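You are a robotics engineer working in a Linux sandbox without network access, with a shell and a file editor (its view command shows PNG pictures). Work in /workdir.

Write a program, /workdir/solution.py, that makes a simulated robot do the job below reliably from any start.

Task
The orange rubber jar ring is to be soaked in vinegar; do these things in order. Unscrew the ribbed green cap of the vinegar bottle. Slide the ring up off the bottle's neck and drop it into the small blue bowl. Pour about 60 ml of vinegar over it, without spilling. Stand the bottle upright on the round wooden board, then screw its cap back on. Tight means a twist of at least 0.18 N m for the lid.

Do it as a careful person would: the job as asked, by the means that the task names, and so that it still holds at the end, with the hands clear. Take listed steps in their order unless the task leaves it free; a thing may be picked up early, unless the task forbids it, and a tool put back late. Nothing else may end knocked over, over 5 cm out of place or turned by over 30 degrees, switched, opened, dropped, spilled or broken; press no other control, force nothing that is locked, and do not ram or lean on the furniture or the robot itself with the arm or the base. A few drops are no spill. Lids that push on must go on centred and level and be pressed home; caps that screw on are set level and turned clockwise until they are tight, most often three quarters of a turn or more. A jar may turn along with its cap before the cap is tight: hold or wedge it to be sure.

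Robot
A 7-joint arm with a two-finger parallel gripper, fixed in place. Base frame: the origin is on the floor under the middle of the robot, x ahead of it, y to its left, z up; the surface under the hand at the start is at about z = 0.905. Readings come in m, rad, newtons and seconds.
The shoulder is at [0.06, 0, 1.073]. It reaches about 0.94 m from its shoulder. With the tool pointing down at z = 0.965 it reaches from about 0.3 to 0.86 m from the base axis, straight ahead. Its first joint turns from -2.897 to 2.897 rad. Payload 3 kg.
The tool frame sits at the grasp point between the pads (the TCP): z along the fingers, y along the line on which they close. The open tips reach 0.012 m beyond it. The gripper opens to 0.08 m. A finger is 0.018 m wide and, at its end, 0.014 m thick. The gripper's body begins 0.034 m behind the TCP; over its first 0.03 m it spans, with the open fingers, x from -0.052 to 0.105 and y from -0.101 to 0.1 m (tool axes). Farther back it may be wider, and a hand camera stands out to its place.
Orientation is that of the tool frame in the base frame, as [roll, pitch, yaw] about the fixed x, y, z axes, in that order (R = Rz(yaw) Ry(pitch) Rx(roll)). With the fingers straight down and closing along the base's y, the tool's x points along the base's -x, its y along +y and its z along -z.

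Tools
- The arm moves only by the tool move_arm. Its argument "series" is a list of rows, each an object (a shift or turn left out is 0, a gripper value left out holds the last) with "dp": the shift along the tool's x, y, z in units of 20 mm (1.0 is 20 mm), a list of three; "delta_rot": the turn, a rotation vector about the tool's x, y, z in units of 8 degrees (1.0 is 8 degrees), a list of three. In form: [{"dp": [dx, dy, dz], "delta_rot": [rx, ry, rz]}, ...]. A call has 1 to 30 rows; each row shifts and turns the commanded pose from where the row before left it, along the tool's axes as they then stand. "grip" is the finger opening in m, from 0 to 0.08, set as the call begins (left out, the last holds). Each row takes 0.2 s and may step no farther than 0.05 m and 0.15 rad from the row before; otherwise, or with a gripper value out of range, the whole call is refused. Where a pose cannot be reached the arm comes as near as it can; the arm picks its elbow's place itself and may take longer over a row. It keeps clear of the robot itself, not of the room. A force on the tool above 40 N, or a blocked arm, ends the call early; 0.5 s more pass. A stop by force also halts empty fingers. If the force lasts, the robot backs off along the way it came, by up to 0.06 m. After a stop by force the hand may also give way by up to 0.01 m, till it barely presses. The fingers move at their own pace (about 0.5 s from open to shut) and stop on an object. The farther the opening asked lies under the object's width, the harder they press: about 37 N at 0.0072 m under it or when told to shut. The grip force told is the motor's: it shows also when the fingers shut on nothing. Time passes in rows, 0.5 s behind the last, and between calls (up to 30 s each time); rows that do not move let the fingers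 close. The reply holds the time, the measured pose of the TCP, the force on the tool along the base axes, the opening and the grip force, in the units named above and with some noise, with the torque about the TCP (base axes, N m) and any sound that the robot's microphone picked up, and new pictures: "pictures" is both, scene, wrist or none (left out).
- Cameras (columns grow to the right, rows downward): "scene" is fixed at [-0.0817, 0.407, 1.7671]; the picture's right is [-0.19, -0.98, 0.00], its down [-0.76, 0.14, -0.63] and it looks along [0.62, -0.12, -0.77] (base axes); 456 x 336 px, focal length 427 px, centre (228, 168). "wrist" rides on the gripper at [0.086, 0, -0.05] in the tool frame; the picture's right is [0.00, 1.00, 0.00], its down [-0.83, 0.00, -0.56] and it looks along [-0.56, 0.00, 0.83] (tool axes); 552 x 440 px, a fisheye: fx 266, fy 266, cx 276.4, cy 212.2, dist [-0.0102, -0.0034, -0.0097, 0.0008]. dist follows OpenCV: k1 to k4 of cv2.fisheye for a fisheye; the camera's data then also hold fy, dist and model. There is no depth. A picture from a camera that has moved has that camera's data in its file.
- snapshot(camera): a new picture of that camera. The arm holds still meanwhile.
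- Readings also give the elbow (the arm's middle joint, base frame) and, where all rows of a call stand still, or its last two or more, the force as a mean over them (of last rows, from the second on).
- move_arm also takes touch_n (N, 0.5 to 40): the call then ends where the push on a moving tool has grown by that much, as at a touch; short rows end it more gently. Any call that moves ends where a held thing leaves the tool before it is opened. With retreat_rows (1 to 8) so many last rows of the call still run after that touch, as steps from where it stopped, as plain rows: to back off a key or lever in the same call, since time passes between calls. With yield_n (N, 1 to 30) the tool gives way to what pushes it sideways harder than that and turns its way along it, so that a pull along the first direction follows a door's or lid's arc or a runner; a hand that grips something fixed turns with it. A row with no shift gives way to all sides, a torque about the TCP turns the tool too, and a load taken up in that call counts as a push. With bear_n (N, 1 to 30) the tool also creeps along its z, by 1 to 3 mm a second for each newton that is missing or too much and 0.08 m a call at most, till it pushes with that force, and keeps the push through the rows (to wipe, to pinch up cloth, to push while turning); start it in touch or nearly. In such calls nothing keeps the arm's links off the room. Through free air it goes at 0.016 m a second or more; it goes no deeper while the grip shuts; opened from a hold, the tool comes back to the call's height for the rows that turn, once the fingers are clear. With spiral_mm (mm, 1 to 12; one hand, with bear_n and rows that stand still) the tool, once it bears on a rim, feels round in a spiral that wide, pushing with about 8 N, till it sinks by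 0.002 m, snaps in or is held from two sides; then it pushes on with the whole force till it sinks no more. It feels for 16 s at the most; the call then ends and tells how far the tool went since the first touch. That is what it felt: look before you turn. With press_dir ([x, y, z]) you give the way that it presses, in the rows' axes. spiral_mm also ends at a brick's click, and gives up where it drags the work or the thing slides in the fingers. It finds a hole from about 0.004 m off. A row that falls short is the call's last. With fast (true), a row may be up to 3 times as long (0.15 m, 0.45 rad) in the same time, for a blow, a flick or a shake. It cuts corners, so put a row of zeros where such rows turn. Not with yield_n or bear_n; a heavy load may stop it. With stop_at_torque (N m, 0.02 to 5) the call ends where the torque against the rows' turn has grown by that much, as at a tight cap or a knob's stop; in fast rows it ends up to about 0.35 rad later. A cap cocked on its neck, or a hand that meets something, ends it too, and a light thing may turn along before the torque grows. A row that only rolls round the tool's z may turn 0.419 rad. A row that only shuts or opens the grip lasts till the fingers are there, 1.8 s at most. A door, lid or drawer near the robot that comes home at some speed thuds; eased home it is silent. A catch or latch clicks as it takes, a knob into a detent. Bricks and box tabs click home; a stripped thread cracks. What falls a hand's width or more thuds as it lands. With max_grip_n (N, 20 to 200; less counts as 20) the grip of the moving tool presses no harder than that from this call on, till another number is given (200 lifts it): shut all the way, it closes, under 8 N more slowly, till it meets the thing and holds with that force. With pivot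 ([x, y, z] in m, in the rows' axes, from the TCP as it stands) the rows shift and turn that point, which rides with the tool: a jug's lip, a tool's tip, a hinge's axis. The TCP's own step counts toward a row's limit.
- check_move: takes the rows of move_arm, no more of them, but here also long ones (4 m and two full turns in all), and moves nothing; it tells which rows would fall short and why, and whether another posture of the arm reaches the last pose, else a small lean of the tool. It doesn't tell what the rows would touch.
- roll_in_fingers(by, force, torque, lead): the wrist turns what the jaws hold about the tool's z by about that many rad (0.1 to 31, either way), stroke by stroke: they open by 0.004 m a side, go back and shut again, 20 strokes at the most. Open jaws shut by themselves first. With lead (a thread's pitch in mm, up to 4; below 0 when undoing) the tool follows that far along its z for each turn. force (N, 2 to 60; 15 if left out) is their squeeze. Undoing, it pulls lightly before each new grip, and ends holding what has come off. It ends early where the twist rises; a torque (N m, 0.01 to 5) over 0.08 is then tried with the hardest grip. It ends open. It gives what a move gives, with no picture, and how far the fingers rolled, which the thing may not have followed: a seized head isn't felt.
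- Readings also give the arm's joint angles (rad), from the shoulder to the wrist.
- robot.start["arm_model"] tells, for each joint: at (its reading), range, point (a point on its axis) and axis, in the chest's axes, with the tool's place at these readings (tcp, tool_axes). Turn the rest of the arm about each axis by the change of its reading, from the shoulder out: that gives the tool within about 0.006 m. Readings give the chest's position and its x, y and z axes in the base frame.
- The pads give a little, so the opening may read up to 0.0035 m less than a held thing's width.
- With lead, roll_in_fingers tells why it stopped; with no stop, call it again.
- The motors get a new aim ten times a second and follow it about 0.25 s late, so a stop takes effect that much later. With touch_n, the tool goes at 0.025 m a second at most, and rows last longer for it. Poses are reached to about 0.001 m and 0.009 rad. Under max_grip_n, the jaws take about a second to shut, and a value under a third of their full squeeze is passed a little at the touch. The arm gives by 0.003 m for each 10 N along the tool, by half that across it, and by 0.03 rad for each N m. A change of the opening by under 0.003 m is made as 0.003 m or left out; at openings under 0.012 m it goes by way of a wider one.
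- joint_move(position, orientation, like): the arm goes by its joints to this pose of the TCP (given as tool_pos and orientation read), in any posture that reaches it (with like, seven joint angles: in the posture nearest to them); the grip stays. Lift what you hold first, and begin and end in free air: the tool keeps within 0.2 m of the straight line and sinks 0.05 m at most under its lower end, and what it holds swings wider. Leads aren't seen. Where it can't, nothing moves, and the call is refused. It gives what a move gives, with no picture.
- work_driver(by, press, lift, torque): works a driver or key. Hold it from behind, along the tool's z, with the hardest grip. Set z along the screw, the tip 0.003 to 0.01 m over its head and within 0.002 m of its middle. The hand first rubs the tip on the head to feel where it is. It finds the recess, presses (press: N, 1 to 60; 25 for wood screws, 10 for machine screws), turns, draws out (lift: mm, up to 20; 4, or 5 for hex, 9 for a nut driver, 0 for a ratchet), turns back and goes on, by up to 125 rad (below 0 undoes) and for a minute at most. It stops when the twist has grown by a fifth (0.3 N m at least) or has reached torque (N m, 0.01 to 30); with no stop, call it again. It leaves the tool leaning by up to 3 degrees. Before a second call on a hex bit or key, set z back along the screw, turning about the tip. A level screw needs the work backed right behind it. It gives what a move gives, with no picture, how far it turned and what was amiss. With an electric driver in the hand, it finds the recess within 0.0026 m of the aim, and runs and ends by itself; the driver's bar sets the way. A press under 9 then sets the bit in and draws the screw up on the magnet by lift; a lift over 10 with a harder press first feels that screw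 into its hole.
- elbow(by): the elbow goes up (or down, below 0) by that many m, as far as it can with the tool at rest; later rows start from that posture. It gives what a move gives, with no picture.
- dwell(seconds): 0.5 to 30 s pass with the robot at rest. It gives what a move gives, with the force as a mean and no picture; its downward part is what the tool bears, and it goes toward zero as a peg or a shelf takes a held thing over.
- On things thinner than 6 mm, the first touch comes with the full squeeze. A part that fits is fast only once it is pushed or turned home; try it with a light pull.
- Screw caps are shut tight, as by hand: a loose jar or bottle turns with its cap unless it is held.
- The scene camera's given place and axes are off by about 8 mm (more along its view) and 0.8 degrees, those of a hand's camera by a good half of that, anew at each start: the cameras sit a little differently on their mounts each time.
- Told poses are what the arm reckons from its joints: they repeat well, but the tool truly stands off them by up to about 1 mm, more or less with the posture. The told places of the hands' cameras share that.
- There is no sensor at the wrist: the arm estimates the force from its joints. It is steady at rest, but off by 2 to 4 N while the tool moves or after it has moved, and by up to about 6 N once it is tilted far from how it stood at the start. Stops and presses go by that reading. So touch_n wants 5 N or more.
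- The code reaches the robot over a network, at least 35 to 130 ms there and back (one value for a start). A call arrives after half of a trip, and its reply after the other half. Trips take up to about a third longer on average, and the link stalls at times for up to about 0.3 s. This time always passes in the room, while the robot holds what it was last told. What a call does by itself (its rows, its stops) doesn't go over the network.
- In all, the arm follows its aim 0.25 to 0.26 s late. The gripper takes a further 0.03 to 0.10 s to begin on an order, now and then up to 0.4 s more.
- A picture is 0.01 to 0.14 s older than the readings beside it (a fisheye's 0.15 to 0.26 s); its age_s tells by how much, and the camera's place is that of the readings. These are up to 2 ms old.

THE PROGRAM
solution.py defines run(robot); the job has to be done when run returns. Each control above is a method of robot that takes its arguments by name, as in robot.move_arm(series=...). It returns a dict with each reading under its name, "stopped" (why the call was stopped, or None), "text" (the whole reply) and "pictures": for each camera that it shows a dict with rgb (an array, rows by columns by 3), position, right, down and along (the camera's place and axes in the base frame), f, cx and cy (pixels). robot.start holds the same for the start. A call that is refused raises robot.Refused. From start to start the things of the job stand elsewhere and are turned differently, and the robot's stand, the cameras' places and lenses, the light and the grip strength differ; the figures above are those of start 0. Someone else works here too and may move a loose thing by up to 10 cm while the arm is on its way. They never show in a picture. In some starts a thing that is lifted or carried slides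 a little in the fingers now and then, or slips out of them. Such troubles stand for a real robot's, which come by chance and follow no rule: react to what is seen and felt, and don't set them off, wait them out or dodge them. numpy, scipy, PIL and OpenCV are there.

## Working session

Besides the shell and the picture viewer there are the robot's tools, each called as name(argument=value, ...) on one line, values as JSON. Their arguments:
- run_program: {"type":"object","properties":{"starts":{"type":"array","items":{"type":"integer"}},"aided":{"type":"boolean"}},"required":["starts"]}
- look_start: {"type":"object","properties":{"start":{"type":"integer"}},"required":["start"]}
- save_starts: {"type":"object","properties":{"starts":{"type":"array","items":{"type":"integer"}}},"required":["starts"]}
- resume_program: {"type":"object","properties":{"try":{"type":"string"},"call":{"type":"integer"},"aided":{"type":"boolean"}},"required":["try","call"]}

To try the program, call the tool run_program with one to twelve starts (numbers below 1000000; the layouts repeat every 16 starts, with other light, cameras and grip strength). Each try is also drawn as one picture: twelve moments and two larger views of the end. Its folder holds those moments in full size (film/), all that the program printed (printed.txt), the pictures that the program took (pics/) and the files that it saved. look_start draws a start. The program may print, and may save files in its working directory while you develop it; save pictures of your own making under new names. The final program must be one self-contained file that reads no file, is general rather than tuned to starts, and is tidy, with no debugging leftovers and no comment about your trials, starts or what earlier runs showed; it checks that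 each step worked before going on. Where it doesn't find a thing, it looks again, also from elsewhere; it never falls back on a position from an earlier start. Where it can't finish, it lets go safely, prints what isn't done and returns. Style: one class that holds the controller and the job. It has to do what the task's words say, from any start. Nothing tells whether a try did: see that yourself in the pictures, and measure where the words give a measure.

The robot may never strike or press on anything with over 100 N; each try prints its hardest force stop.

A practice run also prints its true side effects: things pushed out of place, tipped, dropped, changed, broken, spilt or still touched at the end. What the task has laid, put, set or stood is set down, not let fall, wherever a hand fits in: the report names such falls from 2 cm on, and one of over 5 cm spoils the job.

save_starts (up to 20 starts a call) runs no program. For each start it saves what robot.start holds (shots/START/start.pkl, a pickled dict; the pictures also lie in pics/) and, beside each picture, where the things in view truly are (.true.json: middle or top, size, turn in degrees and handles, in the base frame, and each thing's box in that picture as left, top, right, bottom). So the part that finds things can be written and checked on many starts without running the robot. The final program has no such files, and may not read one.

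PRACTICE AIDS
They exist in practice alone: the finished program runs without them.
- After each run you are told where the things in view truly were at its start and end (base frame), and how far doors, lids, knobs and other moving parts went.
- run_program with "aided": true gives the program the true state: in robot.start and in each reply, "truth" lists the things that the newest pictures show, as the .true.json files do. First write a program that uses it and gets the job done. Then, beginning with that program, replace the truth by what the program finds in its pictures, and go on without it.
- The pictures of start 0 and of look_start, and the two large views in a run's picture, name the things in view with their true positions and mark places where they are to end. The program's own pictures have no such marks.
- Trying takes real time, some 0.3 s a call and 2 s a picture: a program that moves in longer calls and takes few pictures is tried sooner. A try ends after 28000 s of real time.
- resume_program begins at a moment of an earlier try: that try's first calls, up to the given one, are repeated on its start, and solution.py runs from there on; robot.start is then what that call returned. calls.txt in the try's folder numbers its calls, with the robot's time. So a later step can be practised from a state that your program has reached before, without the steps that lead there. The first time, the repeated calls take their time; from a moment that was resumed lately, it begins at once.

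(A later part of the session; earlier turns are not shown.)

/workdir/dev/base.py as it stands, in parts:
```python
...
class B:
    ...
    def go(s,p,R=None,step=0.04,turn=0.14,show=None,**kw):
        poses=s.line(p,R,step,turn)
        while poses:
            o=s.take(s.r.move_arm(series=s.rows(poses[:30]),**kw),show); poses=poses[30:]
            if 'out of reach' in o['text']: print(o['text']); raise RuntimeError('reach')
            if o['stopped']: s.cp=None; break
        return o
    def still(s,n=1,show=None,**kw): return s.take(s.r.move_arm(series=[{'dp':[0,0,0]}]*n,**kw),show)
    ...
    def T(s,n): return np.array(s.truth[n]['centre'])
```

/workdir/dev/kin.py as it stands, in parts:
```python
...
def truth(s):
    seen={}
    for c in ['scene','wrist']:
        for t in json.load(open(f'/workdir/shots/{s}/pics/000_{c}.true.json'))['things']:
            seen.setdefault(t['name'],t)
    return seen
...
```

```bash
cd /workdir; for r in 007_start1 008_start1 009_start17 009_start4 009_start9 010_start1; do echo == $r; head -c 2600 runs/$r/printed.txt | cut -c1-220; done; diff <(sed -n '/^def run/,$p' runs/010_start1/solution.py) /dev/null | head -30
```

```text
== 007_start1
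lift t 59.1 p [0.5468 0.3936 1.1096] F [-1.3, -1.0, 0.2] T [0.19, 0.13, 0.03] w 0.057 gf 24.1 q [0.14 0.31 0.22 1.96 1.54 1.51 0.87] stop None
    [('rubber', [0.547, 0.394, 1.107], -175.0, 0)]
lift t 60.1 p [0.5465 0.3937 1.1202] F [-2.6, -1.6, 1.6] T [-0.02, 0.13, -0.13] w 0.057 gf 24.3 q [0.14 0.3  0.22 1.96 1.54 1.51 0.89] stop None
    [('rubber', [0.547, 0.394, 1.118], -175.0, 0)]
lift t 60.9 p [0.5469 0.3938 1.1296] F [-3.2, -1.5, 1.3] T [0.07, 0.15, -0.17] w 0.057 gf 24.1 q [0.14 0.28 0.22 1.96 1.54 1.51 0.91] stop None
    [('rubber', [0.547, 0.394, 1.127], -175.0, 0)]
lift t 61.8 p [0.5466 0.3934 1.1402] F [-3.5, -2.0, -0.4] T [0.14, 0.13, -0.4] w 0.0559 gf 19.6 q [0.14 0.26 0.22 1.96 1.54 1.51 0.93] stop None
    [('rubber', [0.547, 0.393, 1.138], -175.0, 0)]
lift t 62.6 p [0.5464 0.3935 1.1494] F [-3.1, -0.7, 1.8] T [-0.04, 0.12, -0.2] w 0.0528 gf 0.0 q [0.14 0.26 0.23 1.95 1.54 1.52 0.95] stop stopped in row 2: the held thing left the tool; the commanded pose is now the mea
    [('rubber', [0.546, 0.394, 1.08], 177.0, 2)]
grip t 67.9 p [0.5468 0.394  1.0779] F [-3.8, -2.5, 1.8] T [-0.04, 0.12, -0.25] w 0.0547 gf 40.6 q [0.14 0.37 0.23 1.96 1.52 1.5  0.82] stop None
    [('rubber', [0.547, 0.394, 1.078], 177.0, 2)]
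lift t 69.2 p [0.5467 0.3943 1.1103] F [0.0, -1.1, 1.9] T [-0.03, 0.11, 0.13] w 0.0547 gf 41.4 q [0.13 0.31 0.24 1.96 1.53 1.51 0.88] stop None
    [('rubber', [0.547, 0.394, 1.111], 177.0, 2)]
lift t 70.2 p [0.5467 0.3942 1.1204] F [-3.8, 0.0, 1.9] T [-0.01, 0.15, -0.26] w 0.0547 gf 41.4 q [0.13 0.3  0.24 1.96 1.53 1.51 0.9 ] stop None
    [('rubber', [0.547, 0.394, 1.121], 177.0, 3)]
lift t 71.0 p [0.5469 0.3942 1.1296] F [-1.6, -0.1, -0.2] T [0.2, 0.15, -0.14] w 0.0547 gf 40.9 q [0.13 0.29 0.24 1.95 1.53 1.51 0.92] stop None
    [('rubber', [0.547, 0.394, 1.13], 177.0, 2)]
lift t 72.4 p [0.5469 0.394  1.1404] F [-3.4, -1.5, 1.5] T [-0.02, 0.1, -0.31] w 0.0521 gf 41.9 q [0.13 0.27 0.24 1.95 1.53 1.51 0.93] stop None
    [('rubber', [0.547, 0.394, 1.138], 177.0, 3)]
lift t 73.9 p [0.5465 0.3943 1.1514] F [-2.5, -2.1, 2.7] T [-0.04, 0.17, -0.01] w 0.0027 gf 41.1 q [0.12 0.26 0.24 1.94 1.53 1.52 0.96] stop stopped in row 2: the held thing left the tool; the commanded pose is now the m
    [('rubber', [0.546, 0.392, 1.122], 115.0, 88)]
lift t 74.6 p [0.5472 0.3937 1.1601] F [-2.9, -0.6, 1.1] T [0.01, 0.13, -0.11] w 0.0027 gf 41.2 q [0.12 0.25 0.24 1.94 1.54 1.52 0.96] stop None
    [('rubber', [0.547, 0.392, 1.13], 112.0, 89)]
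lift t 75.8 p [0.5472 0.3936 1.1802] F [-3.5, -0.2, 0.0] T [0.06, 0.17, -0.12] w 0.0027 
== 008_start1
lift t 57.3 p [0.5472 0.3943 1.1197] F [-2.7, -1.1, 1.3] T [-0.02, 0.15, -0.25] w 0.0574 gf 11.2 q [0.14 0.3  0.22 1.96 1.54 1.51 0.89] stop None
    [('condim', [0.547, 0.394, 1.021], [0.066, 0.066, 0.233], -175.0, 0), ('rubber', [0.547, 0.394, 1.117], [0.06, 0.06, 0.003], -175.0, 0)]
lift t 58.1 p [0.5474 0.3943 1.13  ] F [-1.9, -1.8, 0.8] T [0.09, 0.07, -0.12] w 0.0574 gf 11.8 q [0.14 0.28 0.22 1.96 1.54 1.51 0.91] stop None
    [('condim', [0.547, 0.394, 1.021], [0.066, 0.066, 0.233], -175.0, 0), ('rubber', [0.547, 0.394, 1.128], [0.06, 0.06, 0.003], -175.0, 0)]
lift t 58.8 p [0.5474 0.3941 1.1341] F [-3.5, -1.5, 1.8] T [-0.02, 0.03, -0.28] w 0.0574 gf 10.6 q [0.14 0.28 0.22 1.95 1.54 1.51 0.92] stop None
    [('condim', [0.547, 0.394, 1.021], [0.066, 0.066, 0.233], -175.0, 0), ('rubber', [0.547, 0.394, 1.132], [0.06, 0.06, 0.003], -175.0, 0)]
lift t 59.6 p [0.5475 0.3941 1.1377] F [-4.9, -0.7, -0.7] T [0.25, 0.19, -0.37] w 0.0574 gf 11.1 q [0.14 0.27 0.22 1.95 1.54 1.51 0.92] stop None
    [('condim', [0.547, 0.394, 1.021], [0.066, 0.066, 0.233], -175.0, 0), ('rubber', [0.547, 0.394, 1.136], [0.06, 0.06, 0.003], -175.0, 0)]
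lift t 60.5 p [0.5473 0.3941 1.1418] F [-3.6, 1.5, 1.1] T [0.11, 0.12, -0.13] w 0.0559 gf 5.5 q [0.14 0.26 0.22 1.95 1.54 1.51 0.93] stop stopped in row 1: the held thing left the tool; the commanded pose is now the meas
    [('condim', [0.547, 0.394, 1.021], [0.066, 0.066, 0.233], -175.0, 0), ('rubber', [0.547, 0.394, 1.138], [0.06, 0.06, 0.003], -175.0, 0)]
dw t 63.0 p [0.5473 0.3941 1.1417] F [-3.5, 1.5, 1.1] T [0.1, 0.12, -0.13] w 0.0574 gf 10.6 q [0.14 0.26 0.22 1.95 1.54 1.51 0.93] stop None
    [('condim', [0.547, 0.394, 1.021], [0.066, 0.066, 0.233], -175.0, 0), ('rubber', [0.547, 0.394, 1.138], [0.06, 0.06, 0.003], -175.0, 0)]
== 009_start17
[ 0.0743 -0.0347  0.0918  1.9709  1.5776  1.5619  1.2054] True
[('rubber', [0.547, 0.393, 1.077], 179.0, 0)]
8.9 1.1007 0.0581 11.3 None [('rubber', [0.547, 0.393, 1.101], 179.0, 0)]
10.1 1.1204 0.0581 11.7 None [('rubber', [0.547, 0.393, 1.121], 179.0, 0)]
10.9 1.1304 0.0581 11.5 None [('rubber', [0.547, 0.393, 1.131], 179.0, 0)]
11.9 1.14 0.0581 11.2 None [('rubber', [0.548, 0.393, 1.14], 179.0, 0)]
12.7 1.1502 0.0558 0.6 stopped in row 2: the held thing left the tool; the commanded pose is now the measured one [('rubber', [0.548, 0.393, 1.145], 178.0, 1)]
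13.5 1.1598 0.0554 0.1 None [('rubber', [0.548, 0.392, 1.08], 176.0, 10)]
14.7 1.1802 0.0554 0.1 None [('rubber', [0.548, 0.392, 1.079], 176.0, 10)]
16.0 1.2001 0.0554 0.1 None [('rubber', [0.548, 0.392, 1.079], 176.0, 10)]
17.8 1.2495 0.0554 0.1 None [('rubber', [0.548, 0.392, 1.079], 176.0, 10)]
19.6 1.1997 0.0554 0.1 None [('rubber', [0.548, 0.392, 1.079], 176.0, 10)]
21.4 1.1503 0.0554 0.0 None [('rubber', [0.548, 0.392, 1.079], 176.0, 10)]
22.6 1.1206 0.0554 0.1 None [('rubber', [0.548, 0.392, 1.079], 176.0, 10)]
23.8 1.15 0.0554 0.0 None [('rubber', [0.548, 0.392, 1.079], 176.0, 10)]
25.6 1.1999 0.0554 0.1 None [('rubber', [0.548, 0.392, 1.079], 176.0, 10)]
== 009_start4
[0.1541 0.0595 0.1388 1.8608 1.5809 1.519  1.2216] True
[('rubber', [0.537, 0.457, 1.077], 174.0, 0)]
8.9 1.1001 0.0555 31.4 None [('rubber', [0.536, 0.458, 1.1], 174.0, 0)]
10.1 1.1204 0.0555 31.3 None [('rubber', [0.536, 0.458, 1.12], 174.0, 0)]
10.9 1.1299 0.0555 31.0 None [('rubber', [0.536, 0.458, 1.13], 174.0, 0)]
12.0 1.1404 0.0555 31.5 None [('rubber', [0.537, 0.458, 1.14], 174.0, 0)]
13.5 1.1501 0.0555 0.0 None [('rubber', [0.537, 0.459, 1.079], 167.0, 7)]
14.5 1.1602 0.0555 0.1 None [('rubber', [0.537, 0.459, 1.078], 167.0, 7)]
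15.8 1.1803 0.0555 0.1 None [('rubber', [0.537, 0.459, 1.078], 167.0, 7)]
17.0 1.2 0.0555 0.1 None [('rubber', [0.537, 0.459, 1.078], 167.0, 7)]
18.9 1.2501 0.0555 0.1 None [('rubber', [0.537, 0.459, 1.078], 167.0, 7)]
20.7 1.1999 0.0555 0.1 None [('rubber', [0.537, 0.459, 1.078], 167.0, 7)]
22.5 1.1508 0.0555 0.0 None [('rubber', [0.537, 0.459, 1.078], 167.0, 7)]
23.8 1.1208 0.0555 0.0 None [('rubber', [0.537, 0.459, 1.078], 167.0, 7)]
25.0 1.1502 0.0555 0.1 None [('rubber', [0.537, 0.459, 1.078], 167.0, 7)]
26.9 1.2001 0.0555 0.1 None [('rubber', [0.537, 0.459, 1.078], 167.0, 7)]
== 009_start9
[ 0.2693 -0.3997 -0.0667  2.344   1.4811  1.7268  1.1918] True
[('rubber', [0.355, 0.379, 1.077], -164.0, 0)]
9.2 1.1 0.0588 18.7 None [('rubber', [0.356, 0.379, 1.1], -164.0, 0)]
10.4 1.1203 0.0588 18.4 None [('rubber', [0.356, 0.379, 1.12], -164.0, 0)]
11.2 1.1304 0.0588 18.8 None [('rubber', [0.356, 0.379, 1.13], -164.0, 0)]
12.2 1.1403 0.0588 18.5 None [('rubber', [0.356, 0.379, 1.14], -164.0, 0)]
13.1 1.1501 0.0542 1.2 stopped in row 2: the held thing left the tool; the commanded pose is now the measured one [('rubber', [0.356, 0.379, 1.145], -164.0, 0)]
13.9 1.1594 0.054 0.1 None [('rubber', [0.354, 0.376, 1.082], 174.0, 24)]
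15.2 1.1798 0.054 0.0 None [('rubber', [0.354, 0.376, 1.082], 174.0, 24)]
16.4 1.1999 0.054 0.1 None [('rubber', [0.354, 0.376, 1.082], 174.0, 24)]
18.2 1.2501 0.054 0.0 None [('rubber', [0.354, 0.376, 1.082], 174.0, 24)]
20.0 1.2001 0.054 0.0 None [('rubber', [0.354, 0.376, 1.082], 174.0, 24)]
21.9 1.1502 0.054 0.1 None [('rubber', [0.354, 0.376, 1.082], 174.0, 24)]
23.1 1.1207 0.054 0.0 None [('rubber', [0.354, 0.376, 1.082], 174.0, 24)]
24.3 1.151 0.054 0.0 None [('rubber', [0.354, 0.376, 1.082], 174.0, 24)]
26.1 1.2001 0.054 0.1 None [('rubber', [0.354, 0.376, 1.082], 174.0, 24)]
== 010_start1
grip 0.042 t 54.6 p [0.547  0.3945 1.0777] F [-3.6, -1.5, 2.1] T [0.01, 0.09, -0.07] w 0.0566 gf 40.9 q [0.15 0.36 0.22 1.97 1.53 1.5  0.82] stop None
56.4 1.1298 0.0566 40.7 None [('rubber', [0.548, 0.393, 1.13], [0.06, 0.06, 0.003], -175.0, 1)]
57.4 1.1495 0.0422 1.5 stopped in row 3: the held thing left the tool; the commanded pose is now the measured one [('rubber', [0.548, 0.393, 1.145], [0.06, 0.06, 0.003], -176.0, 0)]
58.2 1.1498 0.0422 1.5 None [('rubber', [0.548, 0.393, 1.145], [0.06, 0.06, 0.003], -176.0, 0)]
59.3 1.1703 0.0422 1.5 None [('rubber', [0.547, 0.393, 1.166], [0.06, 0.06, 0.003], -176.0, 0)]
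60.7 1.2002 0.0422 1.8 None [('rubber', [0.547, 0.393, 1.196], [0.06, 0.06, 0.003], -176.0, 0)]
61.5 1.2003 0.0422 1.5 None [('rubber', [0.547, 0.393, 1.196], [0.06, 0.06, 0.003], -176.0, 0)]
62.2 1.2002 0.0422 1.2 None [('rubber', [0.547, 0.393, 1.196], [0.06, 0.06, 0.003], -176.0, 0)]
64.0 1.1502 0.0422 1.9 None [('rubber', [0.547, 0.393, 1.146], [0.06, 0.06, 0.003], -176.0, 0)]
65.7 1.1304 0.0555 40.9 None [('rubber', [0.547, 0.393, 1.126], [0.06, 0.06, 0.003], -177.0, 0)]
66.6 1.1098 0.0559 40.8 None [('rubber', [0.547, 0.392, 1.105], [0.06, 0.06, 0.003], -177.0, 0)]
67.8 1.0832 0.0559 41.2 None [('rubber', [0.547, 0.393, 1.079], [0.06, 0.06, 0.003], -177.0, 0)]
grip 0.048 t 71.3 p [0.547  0.3939 1.0775] F [-3.0, -1.7, 2.2] T [-0.08, 0.14, -0.01] w 0.0574 gf 38.6 q [0.14 0.36 0.23 1.97 1.53 1.5  0.82] stop None
73.0 1.1305 0.0574 39.0 None [('rubber', [0.547, 0.394, 1.131], [0.06, 0.06, 0.003], -173.0, 1)]
74.1 1.1508 0.046 1.0 stopped in row 3: the held thing left the tool; the commanded pose is now the measured one [('rubber', [0.547, 0.394, 1.145], [0.06, 0.06, 0.003], -173.0, 2)]
74.9 1.1499 0.049 0.1 None [('rubber', [0.546, 0.395, 1.079], [0.06, 0.06, 0.003], -180.0, 7)]
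76.1 1.1701 0.049 0.1 None [('rubber', [0.546, 0.395, 1.078], [0.06, 0.06, 0.003], -180.0, 7)]
77.4 1.1999 0.049 0.0 None [('rubber', [0.546, 0.395, 1.078], [0.06, 0.06, 0.003], -180.0, 7)]
78.2 1.1997 0.049 0.1 None [('rubber', [0.546, 0.395, 1.078], [0.06, 0.06, 0.003], -180.0, 7)]
79.0 1.1997 0.049 0.0 None [('rubber', [0.546, 0.395, 1.078], [0.06, 0.06, 0.003], -180.0, 7)]
80.7 1.15 0.049 0.0 None [('rubber', [0.546, 0.395, 1.078], [0.06, 0.06, 0.003], -180.0, 7)]
81.9 1.1299 0.049 0.0 None [('rubber', [0.546, 0.395, 1.078], [0.06, 0.06, 0.003], -180.0, 7)]
82.8 1.1103 0.049 0.1 None [('rubber', [0.546, 0.395, 1.078], [0.06, 0.06, 0.003], -180.0, 7)]
84.0 1.0887 0.049 0.5 None [('rubber', [0.546, 0.395, 1.078], [0.06, 0.06, 0.003], -180.0, 7)]
grip 0.036 t 88.3 p [
1,12d0
< def run(robot):
<     b=B(robot)
<     def tr(): return [(k[:6],v['centre'],v['size'],v['yaw'],v['tilt']) for k,v in b.truth.items() if k in('rubber jar seal',)]
<     c=np.array([0.547,0.394,0]); 
<     az=np.arctan2(c[1],c[0]-0.06)
<     h=az+np.radians(70); u=np.array([np.cos(h),np.sin(h),0]); R=frame(h,np.pi/2)
<     for g in (0.042,0.048,0.036):
<         b.go(c+[0,0,1.0775],R,step=0.02)
<         b.still(3,grip=g); b.brief('grip %.3f'%g)
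<         for z in (1.13,1.15,1.15,1.17,1.2,1.2,1.2,1.15,1.13,1.11,1.082):
<             o=b.go(c+[0,0,z],R,step=0.01,pictures='wrist' if z>1.12 else 'none'); print(o['clock'],b.p[2],o['grip_width'],o['grasp_force'],o['stopped'],tr())
<         b.still(3,grip=0.08)
```

```bash
cd /workdir; sed -n 60,80p runs/016_start39/calls.txt | cut -c1-200; grep -h "ring up" runs/01[345]*/printed.txt | sed -e 's/con\[[^]]*\] y[-0-9]* t[0-9]*//' -e 's/lid\[[^]]*\] y[-0-9]* t[0-9]*//' | cut -c1-200 | head -60
```

```text
60 100.1 s move_arm
61 101.7 s joint_move
62 104.4 s joint_move
63 105.7 s joint_move
64 106.6 s move_arm
65 107.6 s move_arm
66 108.6 s move_arm
67 109.6 s move_arm
68 111.1 s move_arm
69 111.9 s move_arm
70 112.8 s move_arm
71 114.4 s move_arm
72 115.9 s move_arm
73 116.7 s move_arm
74 118.2 s move_arm
75 119.2 s move_arm
76 120.5 s joint_move
77 121.9 s joint_move
78 122.9 s move_arm
79 124.9 s move_arm
80 125.8 s move_arm
[44] 51.7s ring up | p [0.5472 0.3929 1.126 ] F [0.2, 0.7, 1.8] T [0.14, 0.51, -0.06] w 0.0551 40.6   rub[0.547, 0.393, 1.127] y180 t0
[47] 54.0s ring up | p [0.547  0.393  1.1496] F [-1.8, -0.5, 3.4] T [0.08, 0.69, 0.06] w 0.0391 1.3   rub[0.547, 0.393, 1.147] y-178 t1
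[49] 55.6s ring up | p [0.5469 0.3931 1.2083] F [-2.2, 1.3, 4.8] T [0.14, 0.85, -0.04] w 0.0391 1.8   rub[0.547, 0.393, 1.206] y-178 t1
[109] 145.8s ring up | p [0.5905 0.6398 1.1258] F [-1.9, -0.3, 4.2] T [0.05, 0.55, -0.24] w 0.0589 29.5   rub[0.591, 0.639, 1.127] y-126 t0
[112] 148.1s ring up | p [0.5903 0.6398 1.1496] F [-2.4, -1.0, 4.5] T [0.05, 0.65, -0.16] w 0.0373 3.2   rub[0.591, 0.64, 1.145] y-126 t1
[114] 149.7s ring up | p [0.5902 0.6403 1.2086] F [-2.8, -0.1, 4.8] T [-0.06, 0.62, -0.21] w 0.0373 3.4   rub[0.591, 0.64, 1.204] y-126 t1
[44] 50.2s ring up | p [0.2922 0.408  1.1262] F [-0.7, -3.0, -0.2] T [-0.54, -0.3, 0.1] w 0.0552 36.3   rub[0.292, 0.408, 1.127] y121 t0
[46] 52.0s ring up | p [0.292  0.4078 1.1502] F [-0.6, -3.7, 0.2] T [-0.57, -0.16, -0.06] w 0.0396 1.5   rub[0.292, 0.408, 1.147] y120 t0
[48] 53.6s ring up | p [0.2921 0.4077 1.2079] F [0.4, -3.4, -1.2] T [-0.61, -0.34, -0.16] w 0.0396 1.5   rub[0.292, 0.407, 1.205] y120 t0
[44] 56.7s ring up | p [0.537  0.4566 1.1261] F [0.9, -1.6, -4.3] T [0.06, -0.07, 0.04] w 0.0573 33.4   rub[0.538, 0.456, 1.127] y177 t0
[47] 59.3s ring up | p [0.5367 0.4574 1.1499] F [1.7, -0.6, -1.7] T [0.07, 0.22, 0.01] w 0.0375 2.4   rub[0.537, 0.457, 1.145] y179 t2
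[49] 61.0s ring up | p [0.5371 0.4567 1.2077] F [1.3, -3.3, -4.7] T [-0.12, -0.1, 0.16] w 0.0375 3.1   rub[0.537, 0.457, 1.203] y179 t2
[46] 56.3s ring up | p [0.6217 0.0681 1.1264] F [-0.9, 2.8, -0.3] T [-0.47, -0.32, 0.1] w 0.0559 30.9   rub[0.622, 0.068, 1.128] y135 t0
[48] 58.1s ring up | p [0.6218 0.0682 1.15  ] F [-0.6, 2.9, -1.2] T [-0.53, -0.32, -0.03] w 0.0395 1.7   rub[0.622, 0.069, 1.147] y136 t0
[50] 59.8s ring up | p [0.622  0.0683 1.2087] F [-0.3, 3.1, -0.5] T [-0.46, -0.15, 0.14] w 0.0395 1.3   rub[0.622, 0.069, 1.205] y136 t0
```

```bash
cd /workdir; tail -c 1500 runs/010_start1/printed.txt | cut -c1-200; cat > dev/e11.py <<'EOF'
def run(robot):
    b=B(robot)
    b.still(1,pictures='wrist')
    R=b.R.copy()
    def ring(): t=b.truth['rubber jar seal']; return np.array(t['centre']),t['tilt']
    V=[(-1,0.039,200,0.004,0),(-5,0.039,200,0.004,0),(-1,0.039,20,0.004,0),(-1,0.035,200,0.004,0),(-1,0.039,200,0.02,0),(-4,0.036,200,0.004,0),(-7,0.039,200,0.004,0),(-4,0.039,200,0.004,3),(-4,0.039,200,0.004,-3),(-4,0.039,20,0.004,0),(-4,0.032,200,0.004,0)]
    for off,g,mg,step,fwd in V:
        c=b.T('condiment bottle')*[1,1,0]+R[:,2]*fwd/1000
        b.go(c+[0,0,1.0775+off/1000],R,step=0.02,grip=0.08)
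        b.go(c+[0,0,1.0775+off/1000],R,step=0.02)
        t0=ring()[1]
        o=b.still(1,grip=g,max_grip_n=mg); w0=o['grip_width']
        o=b.go(c+[0,0,1.122],R,step=0.01); r0,t1=ring(); d0=r0[2]-b.p[2]; w1,f1=o['grip_width'],o['grasp_force']; bz=b.T('condiment bottle')[2]
        for k in range(3):
            o=b.go(c+[0,0,1.156],R,step=step)
            if not o['stopped']: break
        o=b.go(c+[0,0,1.17],R,step=0.01); r1,t2=ring()
        print('off',off,'g',g,'mg',mg,'step',step,'fwd',fwd,'| tilt0',t0,'w0',w0,'w1',w1,f1,'bz',bz,'d0 %.1f'%(d0*1000),'t',t1,'-> d %.1f'%((r1[2]-b.p[2])*1000),'t',t2,'w',o['grip_width'],o['grasp_force'],flush=True)
        if r1[2]>1.14:
            b.go(c+[0,0,1.09],R,step=0.01)
        b.still(1,grip=0.08,max_grip_n=200)
EOF
cat dev/base.py dev/e11.py > solution.py; sed -n 82,88p runs/016_start35/calls.txt
```

```text
], -180.0, 7)]
81.9 1.1299 0.049 0.0 None [('rubber', [0.546, 0.395, 1.078], [0.06, 0.06, 0.003], -180.0, 7)]
82.8 1.1103 0.049 0.1 None [('rubber', [0.546, 0.395, 1.078], [0.06, 0.06, 0.003], -180.0, 7)]
84.0 1.0887 0.049 0.5 None [('rubber', [0.546, 0.395, 1.078], [0.06, 0.06, 0.003], -180.0, 7)]
grip 0.036 t 88.3 p [0.5467 0.3936 1.0781] F [-2.7, -1.0, 2.2] T [0.05, 0.06, -0.1] w 0.0555 gf 40.7 q [0.13 0.36 0.24 1.97 1.52 1.49 0.82] stop None
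90.1 1.1302 0.0555 40.4 None [('rubber', [0.546, 0.394, 1.13], [0.06, 0.06, 0.003], -180.0, 6)]
91.2 1.1509 0.0365 2.5 None [('rubber', [0.547, 0.394, 1.146], [0.06, 0.06, 0.003], 179.0, 6)]
92.0 1.1507 0.0365 2.7 None [('rubber', [0.547, 0.394, 1.146], [0.06, 0.06, 0.003], 179.0, 6)]
93.2 1.1701 0.0365 2.7 None [('rubber', [0.547, 0.394, 1.166], [0.06, 0.06, 0.003], 179.0, 6)]
94.5 1.2008 0.0365 2.6 None [('rubber', [0.547, 0.394, 1.196], [0.06, 0.06, 0.003], 179.0, 6)]
95.3 1.2006 0.0361 2.0 None [('rubber', [0.546, 0.395, 1.196], [0.06, 0.06, 0.003], 176.0, 6)]
96.1 1.2006 0.0365 2.4 None [('rubber', [0.546, 0.395, 1.195], [0.06, 0.06, 0.003], 176.0, 6)]
97.8 1.1511 0.0365 4.4 None [('rubber', [0.546, 0.395, 1.145], [0.06, 0.06, 0.003], 176.0, 6)]
99.0 1.1302 0.0524 41.5 None [('rubber', [0.546, 0.395, 1.123], [0.06, 0.06, 0.003], 176.0, 6)]
100.1 1.1103 0.0547 40.9 None [('rubber', [0.546, 0.395, 1.103], [0.06, 0.06, 0.003], 176.0, 6)]
101.2 1.085 0.0547 41.0 None [('rubber', [0.546, 0.395, 1.078], [0.06, 0.06, 0.003], 176.0, 6)]
82 133.6 s move_arm
83 134.5 s move_arm
84 135.7 s move_arm
85 137.2 s move_arm
86 138.2 s move_arm
87 139.8 s move_arm
88 141.2 s move_arm
```

resume_program(try="016_start35", call=85, aided=true)

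```text
start 35: the program ran to its end; ended at 257 s after 88 calls; force stops 0; side effects: jar seal is still touched; picture: runs/017_start35/film.png
truly, at the start (base frame, m): condiment bottle middle [0.547, 0.622, 1.021], turned 172.0 degrees; rubber jar seal middle [0.547, 0.622, 1.077], turned 172.0 degrees; small bowl middle [0.397, 0.52, 0.938], turned -109.0 degrees; round cheese board middle [0.751, 0.421, 0.912], turned 7.0 degrees
truly, at the end (base frame, m): condiment bottle middle [0.544, 0.622, 1.021], turned -163.0 degrees; rubber jar seal middle [0.548, 0.576, 1.081], turned -111.0 degrees; small bowl middle [0.397, 0.52, 0.938], turned -109.0 degrees; round cheese board middle [0.751, 0.421, 0.912], turned 7.0 degrees; lid middle [0.518, 0.332, 0.914], turned 78.0 degrees; garden magazine middle [0.468, 1.0, 0.912], turned -43.0 degrees; garden magazine middle [0.481, 1.004, 0.907], turned -47.0 degrees
off -1 g 0.039 mg 200 step 0.004 fwd 0 | tilt0 0 w0 0.0551 w1 0.0551 27.3 bz 1.021 d0 2.0 t 0 -> d -89.5 t 4 w 0.0388 0.1
off -5 g 0.039 mg 200 step 0.004 fwd 0 | tilt0 4 w0 0.057 w1 0.0568 27.3 bz 1.021 d0 5.8 t 4 -> d 0.4 t 4 w 0.0378 2.3
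off -1 g 0.039 mg 20 step 0.004 fwd 0 | tilt0 16 w0 0.0532 w1 0.0388 0.7 bz 1.022 d0 6.4 t 21 -> d -47.9 t 65 w 0.0386 0.1
off -1 g 0.035 mg 200 step 0.004 fwd 0 | tilt0 65 w0 0.0452 w1 0.0355 0.4 bz 1.022 d0 17.0 t 35 -> d -6.0 t 67 w 0.035 0.0
off -1 g 0.039 mg 200 step 0.02 fwd 0 | tilt0 83 w0 0.0443 w1 0.0443 16.3 bz 1.067 d0 -7.5 t 73 -> d -7.2 t 73 w 0.0443 16.2
off -4 g 0.036 mg 200 step 0.004 fwd 0 | tilt0 91 w0 0.0458 w1 0.0458 25.6 bz 1.069 d0 -8.4 t 73 -> d -8.2 t 73 w 0.0458 25.9
off -7 g 0.039 mg 200 step 0.004 fwd 0 | tilt0 88 w0 0.0481 w1 0.0481 23.4 bz 1.073 d0 -8.4 t 72 -> d -8.0 t 72 w 0.0481 23.4
off -4 g 0.039 mg 200 step 0.004 fwd 3 | tilt0 93 w0 0.0456 w1 0.0456 27.5 bz 1.069 d0 -9.3 t 75 -> d -9.5 t 75 w 0.0454 26.3
off -4 g 0.039 mg 200 step 0.004 fwd -3 | tilt0 70 w0 0.046 w1 0.046 27.1 bz 1.07 d0 -4.8 t 53 -> d -4.8 t 53 w 0.046 27.6
off -4 g 0.039 mg 20 step 0.004 fwd 0 | tilt0 87 w0 0.0458 w1 0.0458 16.5 bz 1.07 d0 -9.0 t 72 -> d -9.2 t 72 w 0.0458 15.9
off -4 g 0.032 mg 200 step 0.004 fwd 0 | tilt0 84 w0 0.0454 w1 0.0454 27.2 bz 1.07 d0 -8.5 t 72 -> d -9.1 t 72 w 0.0454 27.2
```

View /workdir/runs/017_start35/film.png

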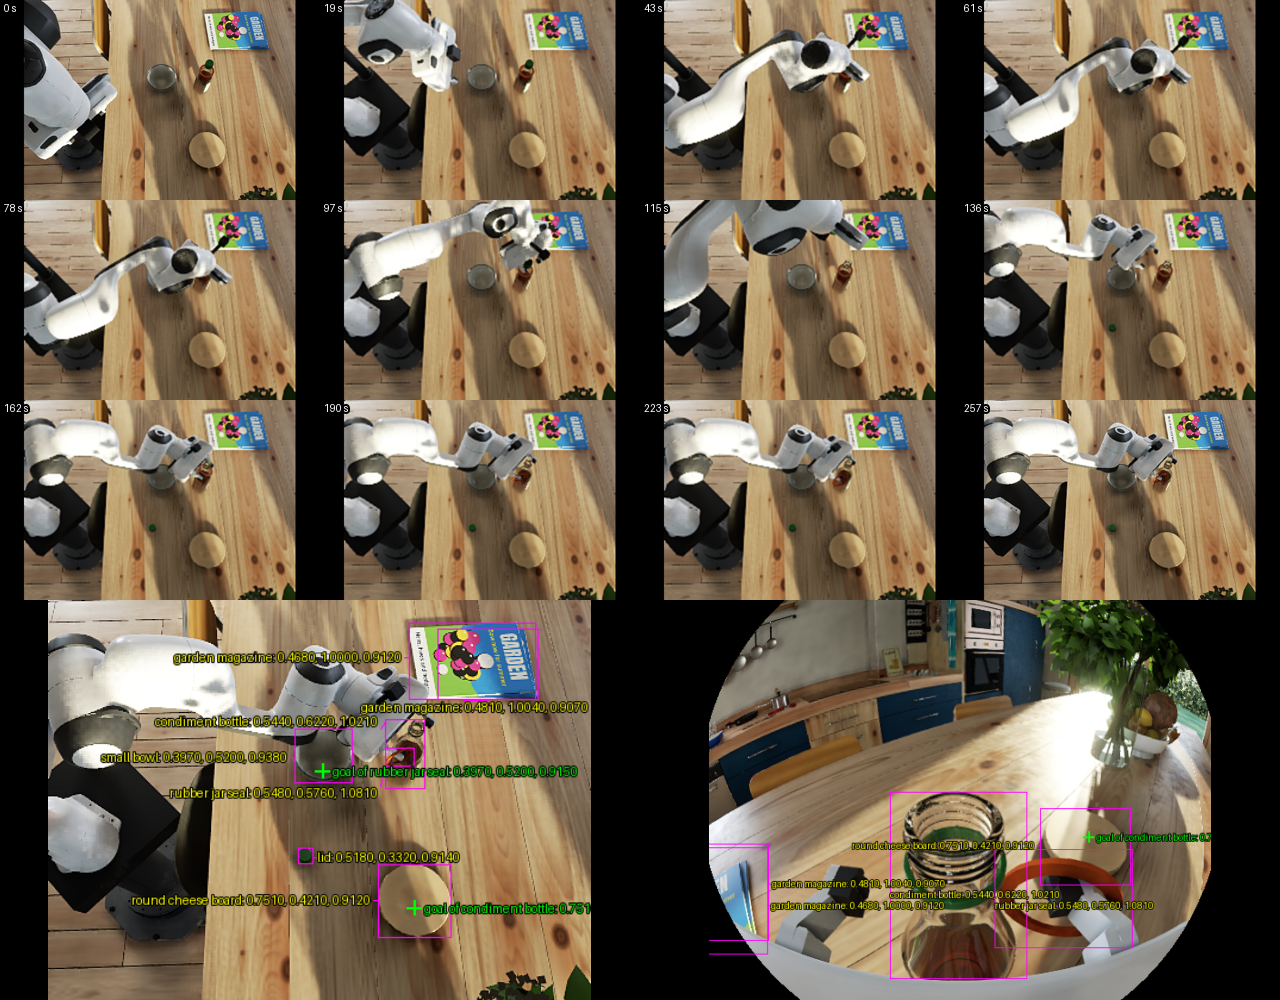

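```bash
cd /workdir; cat > dev/e11.py <<'EOF'
def run(robot):
    b=B(robot)
    b.still(1,pictures='wrist')
    R=b.R.copy()
    def ring(): t=b.truth['rubber jar seal']; return np.array(t['centre']),t['tilt']
    V=[(-5,0.039,200,0.004,0),(-5,0.036,200,0.004,0),(-5,0.039,20,0.004,0),(-5,0.039,200,0.02,0),(-5,0.039,200,0.0015,0),(-7,0.039,200,0.004,0),(-5,0.039,200,0.004,3),(-5,0.039,200,0.004,-3),(-5,0.042,200,0.004,0),(-3,0.039,200,0.004,0),(-1,0.039,20,0.004,0),(-1,0.036,200,0.004,0)]
    for off,g,mg,step,fwd in V:
        c=b.T('condiment bottle')*[1,1,0]+R[:,2]*fwd/1000
        b.go(c+[0,0,1.0775+off/1000],R,step=0.02,grip=0.08)
        b.go(c+[0,0,1.0775+off/1000],R,step=0.02)
        t0=ring()[1]
        if t0>8: print('tilted',t0); break
        o=b.still(1,grip=g,max_grip_n=mg); w0=o['grip_width']
        o=b.go(c+[0,0,1.122],R,step=0.01); r0,t1=ring(); d0=r0[2]-b.p[2]; w1,f1=o['grip_width'],o['grasp_force']; bz=b.T('condiment bottle')[2]
        for k in range(3):
            o=b.go(c+[0,0,1.156],R,step=step)
            if not o['stopped']: break
        o=b.go(c+[0,0,1.17],R,step=0.01); r1,t2=ring()
        print('off',off,'g',g,'mg',mg,'step',step,'fwd',fwd,'| tilt0',t0,'w0',w0,'w1',w1,f1,'bz',bz,'d0 %.1f'%(d0*1000),'t',t1,'-> d %.1f'%((r1[2]-b.p[2])*1000),'t',t2,'w',o['grip_width'],o['grasp_force'],flush=True)
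        if r1[2]>1.14:
            b.go(c+[0,0,1.11],R,step=0.006)
            b.go(c+[0,0,1.0785-(ring()[0][2]-b.p[2])],R,step=0.006)
        b.still(1,grip=0.08,max_grip_n=200)
EOF
cat dev/base.py dev/e11.py > solution.py
```

```text
(no output)
```

resume_program(try="016_start35", call=85, aided=true)

```text
start 35: the program ran to its end; ended at 176 s after 29 calls; force stops 0; side effects: none; picture: runs/018_start35/film.png
truly, at the start (base frame, m): condiment bottle middle [0.547, 0.622, 1.021], turned 172.0 degrees; rubber jar seal middle [0.547, 0.622, 1.077], turned 172.0 degrees; small bowl middle [0.397, 0.52, 0.938], turned -109.0 degrees; round cheese board middle [0.751, 0.421, 0.912], turned 7.0 degrees
truly, at the end (base frame, m): condiment bottle middle [0.542, 0.62, 1.021], turned -154.0 degrees; rubber jar seal middle [0.541, 0.618, 1.123], turned -165.0 degrees; small bowl middle [0.397, 0.52, 0.938], turned -109.0 degrees; round cheese board middle [0.751, 0.421, 0.912], turned 7.0 degrees; lid middle [0.518, 0.332, 0.914], turned 78.0 degrees; garden magazine middle [0.468, 1.0, 0.912], turned -43.0 degrees; garden magazine middle [0.481, 1.004, 0.907], turned -47.0 degrees
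off -5 g 0.039 mg 200 step 0.004 fwd 0 | tilt0 0 w0 0.0549 w1 0.0549 27.1 bz 1.021 d0 5.6 t 1 -> d -2.5 t 0 w 0.0393 1.4
off -5 g 0.036 mg 200 step 0.004 fwd 0 | tilt0 3 w0 0.0551 w1 0.0551 26.5 bz 1.021 d0 4.9 t 3 -> d -1.0 t 4 w 0.0367 2.2
off -5 g 0.039 mg 20 step 0.004 fwd 0 | tilt0 7 w0 0.0551 w1 0.0551 15.8 bz 1.021 d0 4.9 t 6 -> d -47.3 t 52 w 0.0372 0.1
tilted 52
```

resume_program(try="016_start39", call=69, aided=true)

```text
start 39: the program ran to its end; ended at 150 s after 30 calls; force stops 0; side effects: none; picture: runs/019_start39/film.png
truly, at the start (base frame, m): condiment bottle middle [0.622, 0.069, 1.021], turned 131.0 degrees; rubber jar seal middle [0.622, 0.069, 1.077], turned 131.0 degrees; small bowl middle [0.699, 0.221, 0.938], turned 53.0 degrees; round cheese board middle [0.733, -0.294, 0.912], turned -7.0 degrees; lid middle [0.622, 0.069, 1.132], turned 131.0 degrees
truly, at the end (base frame, m): condiment bottle middle [0.623, 0.068, 1.021], turned 135.0 degrees; rubber jar seal middle [0.626, 0.066, 1.082], turned 150.0 degrees; small bowl middle [0.699, 0.221, 0.938], turned 53.0 degrees; round cheese board middle [0.733, -0.294, 0.912], turned -7.0 degrees; lid middle [0.579, -0.111, 0.914], turned 132.0 degrees
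off -5 g 0.039 mg 200 step 0.004 fwd 0 | tilt0 0 w0 0.0561 w1 0.0561 31.9 bz 1.021 d0 4.9 t 0 -> d -92.1 t 2 w 0.039 0.0
off -5 g 0.036 mg 200 step 0.004 fwd 0 | tilt0 2 w0 0.058 w1 0.058 32.3 bz 1.021 d0 6.3 t 2 -> d 2.8 t 4 w 0.0367 3.4
off -5 g 0.039 mg 20 step 0.004 fwd 0 | tilt0 5 w0 0.0579 w1 0.0579 17.5 bz 1.021 d0 6.7 t 6 -> d -4.8 t 7 w 0.0394 2.2
tilted 22
```

```bash
cd /workdir; cat > dev/e12.py <<'EOF'
def run(robot):
    b=B(robot)
    b.still(1,pictures='wrist')
    R=b.R.copy()
    def ring(): t=b.truth['rubber jar seal']; return np.array(t['centre']),t['tilt']
    c=b.T('condiment bottle')*[1,1,0]
    for h in (0.16,0.155,0.15,0.145,0.14,0.13,0.12):
        b.go(c+[0,0,0.905+h],R,step=0.02,grip=0.08)
        o=b.still(1,grip=0.04); print('h',round(b.p[2]-0.905,4),o['grip_width'],o['grasp_force'])
        b.still(1,grip=0.08)
    b.go(c-0.1*R[:,2]+[0,0,1.0],R,step=0.02,pictures='wrist')
    b.go(c+[0,0,1.0725],R,step=0.02)
    b.go(c+[0,0,1.0725],R,step=0.02)
    o=b.still(1,grip=0.039)
    b.go(c+[0,0,1.128],R,step=0.01)
    for z in np.arange(1.129,1.152,0.001):
        o=b.go(c+[0,0,z],R); print(round(b.p[2],4),ring(),o['grip_width'],o['grasp_force'],(o['stopped'] or '')[:40])
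EOF
cat dev/base.py dev/e12.py > solution.py
```

```text
(no output)
```

resume_program(try="016_start39", call=69, aided=true)

```text
start 39: the program ran to its end; ended at 156 s after 50 calls; force stops 0; side effects: none; picture: runs/020_start39/film.png
truly, at the start (base frame, m): condiment bottle middle [0.622, 0.069, 1.021], turned 131.0 degrees; rubber jar seal middle [0.622, 0.069, 1.077], turned 131.0 degrees; small bowl middle [0.699, 0.221, 0.938], turned 53.0 degrees; round cheese board middle [0.733, -0.294, 0.912], turned -7.0 degrees; lid middle [0.622, 0.069, 1.132], turned 131.0 degrees
truly, at the end (base frame, m): condiment bottle middle [0.623, 0.068, 1.021], turned 135.0 degrees; rubber jar seal middle [0.623, 0.068, 1.078], turned 142.0 degrees; small bowl middle [0.699, 0.221, 0.938], turned 53.0 degrees; round cheese board middle [0.733, -0.294, 0.912], turned -7.0 degrees; lid middle [0.579, -0.111, 0.914], turned 132.0 degrees
h 0.1608 0.0534 32.0
h 0.1553 0.057 32.2
h 0.1505 0.0602 31.7
h 0.1456 0.0634 31.9
h 0.1404 0.0656 32.2
h 0.1301 0.0656 32.0
h 0.1207 0.0655 31.8
1.129 (array([0.623, 0.068, 1.134]), 0) 0.056 31.5 
1.1301 (array([0.623, 0.068, 1.135]), 0) 0.056 32.1 
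1.1311 (array([0.623, 0.068, 1.136]), 0) 0.056 32.3 
1.1323 (array([0.623, 0.068, 1.137]), 0) 0.056 31.5 
1.1332 (array([0.623, 0.068, 1.138]), 0) 0.0522 32.8 
1.1342 (array([0.623, 0.068, 1.138]), 0) 0.0497 33.2 
1.1355 (array([0.623, 0.069, 1.138]), 0) 0.05 33.7 
1.1364 (array([0.623, 0.069, 1.138]), 0) 0.0479 28.1 
1.1375 (array([0.623, 0.069, 1.138]), 1) 0.0485 29.2 
1.1384 (array([0.623, 0.069, 1.138]), 1) 0.0476 27.1 
1.1395 (array([0.622, 0.069, 1.138]), 1) 0.0467 4.8 
1.1395 (array([0.623, 0.069, 1.138]), 1) 0.0541 32.6 
1.1408 (array([0.623, 0.069, 1.138]), 1) 0.049 30.9 
1.1422 (array([0.623, 0.069, 1.138]), 1) 0.0499 32.6 
1.1432 (array([0.623, 0.069, 1.138]), 1) 0.0504 33.2 
1.1441 (array([0.623, 0.069, 1.138]), 1) 0.0506 33.7 
1.1452 (array([0.623, 0.069, 1.138]), 1) 0.0492 31.5 
1.1464 (array([0.623, 0.068, 1.079]), 4) 0.0371 0.0 stopped in row 1: the held thing left th
1.1464 (array([0.623, 0.068, 1.078]), 4) 0.0401 0.0 
1.1478 (array([0.623, 0.068, 1.078]), 4) 0.0401 0.0 
1.1489 (array([0.623, 0.068, 1.078]), 4) 0.0401 0.1 
1.1501 (array([0.623, 0.068, 1.078]), 4) 0.0401 0.0 
1.1511 (array([0.623, 0.068, 1.078]), 4) 0.0401 0.0
```

```bash
cd /workdir; cat > dev/e11.py <<'EOF'
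def run(robot):
    b=B(robot)
    b.still(1,pictures='wrist')
    R=b.R.copy()
    def ring(): t=b.truth['rubber jar seal']; return np.array(t['centre']),t['tilt']
    V=[(-4.5,0.038,200,0.02,0),(-4.5,0.038,200,0.035,0),(-4.5,0.038,200,0.012,0),(-4.5,0.036,200,0.02,2),(-4.5,0.040,200,0.02,-2),(-4.5,0.038,200,0.02,0),(-4.5,0.038,200,0.035,0)]
    for off,g,mg,step,fwd in V:
        c=b.T('condiment bottle')*[1,1,0]+R[:,2]*fwd/1000
        b.go(c+[0,0,1.0775+off/1000],R,step=0.02,grip=0.08)
        b.go(c+[0,0,1.0775+off/1000],R,step=0.02)
        t0=ring()[1]
        if t0>12: print('tilted',t0); break
        o=b.still(1,grip=g,max_grip_n=mg); w0=o['grip_width']
        o=b.go(c+[0,0,1.11],R,step=0.01); r0,t1=ring(); d0=r0[2]-b.p[2]; w1,f1=o['grip_width'],o['grasp_force']; bz=b.T('condiment bottle')[2]
        o=b.go(c+[0,0,1.19],R,step=step); zs=b.p[2]
        o=b.go(c+[0,0,1.2],R,step=0.01); r1,t2=ring()
        print('off',off,'g',g,'step',step,'fwd',fwd,'| tilt0',t0,'w0',w0,'w1',w1,f1,'d0 %.1f'%(d0*1000),'t',t1,'stop at',zs,'-> d %.1f'%((r1[2]-b.p[2])*1000),'t',t2,'w',o['grip_width'],o['grasp_force'],flush=True)
        if r1[2]>1.14:
            b.go(c+[0,0,1.15],R,step=0.02)
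            b.go(c+[0,0,1.11],R,step=0.02)
            b.go(c+[0,0,1.0785-(ring()[0][2]-b.p[2])],R,step=0.006)
        b.still(1,grip=0.08,max_grip_n=200)
EOF
cat dev/base.py dev/e11.py > solution.py
```

```text
(no output)
```

resume_program(try="016_start35", call=85, aided=true)

```text
start 35: the program ran to its end; ended at 214 s after 68 calls; force stops 0; side effects: none; picture: runs/021_start35/film.png
truly, at the start (base frame, m): condiment bottle middle [0.547, 0.622, 1.021], turned 172.0 degrees; rubber jar seal middle [0.547, 0.622, 1.077], turned 172.0 degrees; small bowl middle [0.397, 0.52, 0.938], turned -109.0 degrees; round cheese board middle [0.751, 0.421, 0.912], turned 7.0 degrees
truly, at the end (base frame, m): condiment bottle middle [0.542, 0.62, 1.021], turned -154.0 degrees; rubber jar seal middle [0.541, 0.62, 1.078], turned -149.0 degrees; small bowl middle [0.397, 0.52, 0.938], turned -109.0 degrees; round cheese board middle [0.751, 0.421, 0.912], turned 7.0 degrees; lid middle [0.518, 0.332, 0.914], turned 78.0 degrees; garden magazine middle [0.468, 1.0, 0.912], turned -43.0 degrees; garden magazine middle [0.481, 1.004, 0.907], turned -47.0 degrees
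off -4.5 g 0.038 step 0.02 fwd 0 | tilt0 0 w0 0.0551 w1 0.0551 27.3 d0 4.5 t 0 stop at 1.1685 -> d -2.2 t 1 w 0.0384 2.0
off -4.5 g 0.038 step 0.035 fwd 0 | tilt0 3 w0 0.0551 w1 0.0551 27.0 d0 4.5 t 3 stop at 1.1889 -> d -0.6 t 3 w 0.0382 1.7
off -4.5 g 0.038 step 0.012 fwd 0 | tilt0 4 w0 0.0549 w1 0.0549 27.0 d0 4.8 t 4 stop at 1.1893 -> d -0.5 t 4 w 0.0384 1.7
off -4.5 g 0.036 step 0.02 fwd 2 | tilt0 4 w0 0.0549 w1 0.0549 27.0 d0 6.0 t 4 stop at 1.1893 -> d 1.3 t 5 w 0.0365 2.5
off -4.5 g 0.04 step 0.02 fwd -2 | tilt0 6 w0 0.0545 w1 0.0545 27.1 d0 6.7 t 6 stop at 1.1881 -> d 1.5 t 7 w 0.0403 1.1
off -4.5 g 0.038 step 0.02 fwd 0 | tilt0 7 w0 0.0547 w1 0.0547 27.5 d0 6.9 t 7 stop at 1.1883 -> d -120.1 t 11 w 0.039 0.0
off -4.5 g 0.038 step 0.035 fwd 0 | tilt0 11 w0 0.0572 w1 0.0572 27.4 d0 4.9 t 11 stop at 1.1896 -> d 0.8 t 11 w 0.0388 1.7
```

resume_program(try="016_start39", call=69, aided=true)

```text
start 39: the program ran to its end; ended at 164 s after 43 calls; force stops 0; side effects: none; picture: runs/022_start39/film.png
truly, at the start (base frame, m): condiment bottle middle [0.622, 0.069, 1.021], turned 131.0 degrees; rubber jar seal middle [0.622, 0.069, 1.077], turned 131.0 degrees; small bowl middle [0.699, 0.221, 0.938], turned 53.0 degrees; round cheese board middle [0.733, -0.294, 0.912], turned -7.0 degrees; lid middle [0.622, 0.069, 1.132], turned 131.0 degrees
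truly, at the end (base frame, m): condiment bottle middle [0.623, 0.068, 1.021], turned 135.0 degrees; rubber jar seal middle [0.623, 0.071, 1.081], turned 135.0 degrees; small bowl middle [0.699, 0.221, 0.938], turned 53.0 degrees; round cheese board middle [0.733, -0.294, 0.912], turned -7.0 degrees; lid middle [0.579, -0.111, 0.914], turned 132.0 degrees
off -4.5 g 0.038 step 0.02 fwd 0 | tilt0 0 w0 0.0561 w1 0.0561 31.9 d0 4.3 t 0 stop at 1.1906 -> d -2.0 t 2 w 0.0366 2.9
off -4.5 g 0.038 step 0.035 fwd 0 | tilt0 4 w0 0.0551 w1 0.0551 31.9 d0 5.0 t 4 stop at 1.1899 -> d 0.0 t 5 w 0.0385 1.9
off -4.5 g 0.038 step 0.012 fwd 0 | tilt0 3 w0 0.0549 w1 0.0549 32.1 d0 5.0 t 4 stop at 1.1899 -> d -3.8 t 3 w 0.0383 1.5
off -4.5 g 0.036 step 0.02 fwd 2 | tilt0 10 w0 0.0553 w1 0.0553 31.9 d0 5.7 t 11 stop at 1.1895 -> d -0.3 t 11 w 0.0348 3.1
tilted 18
```

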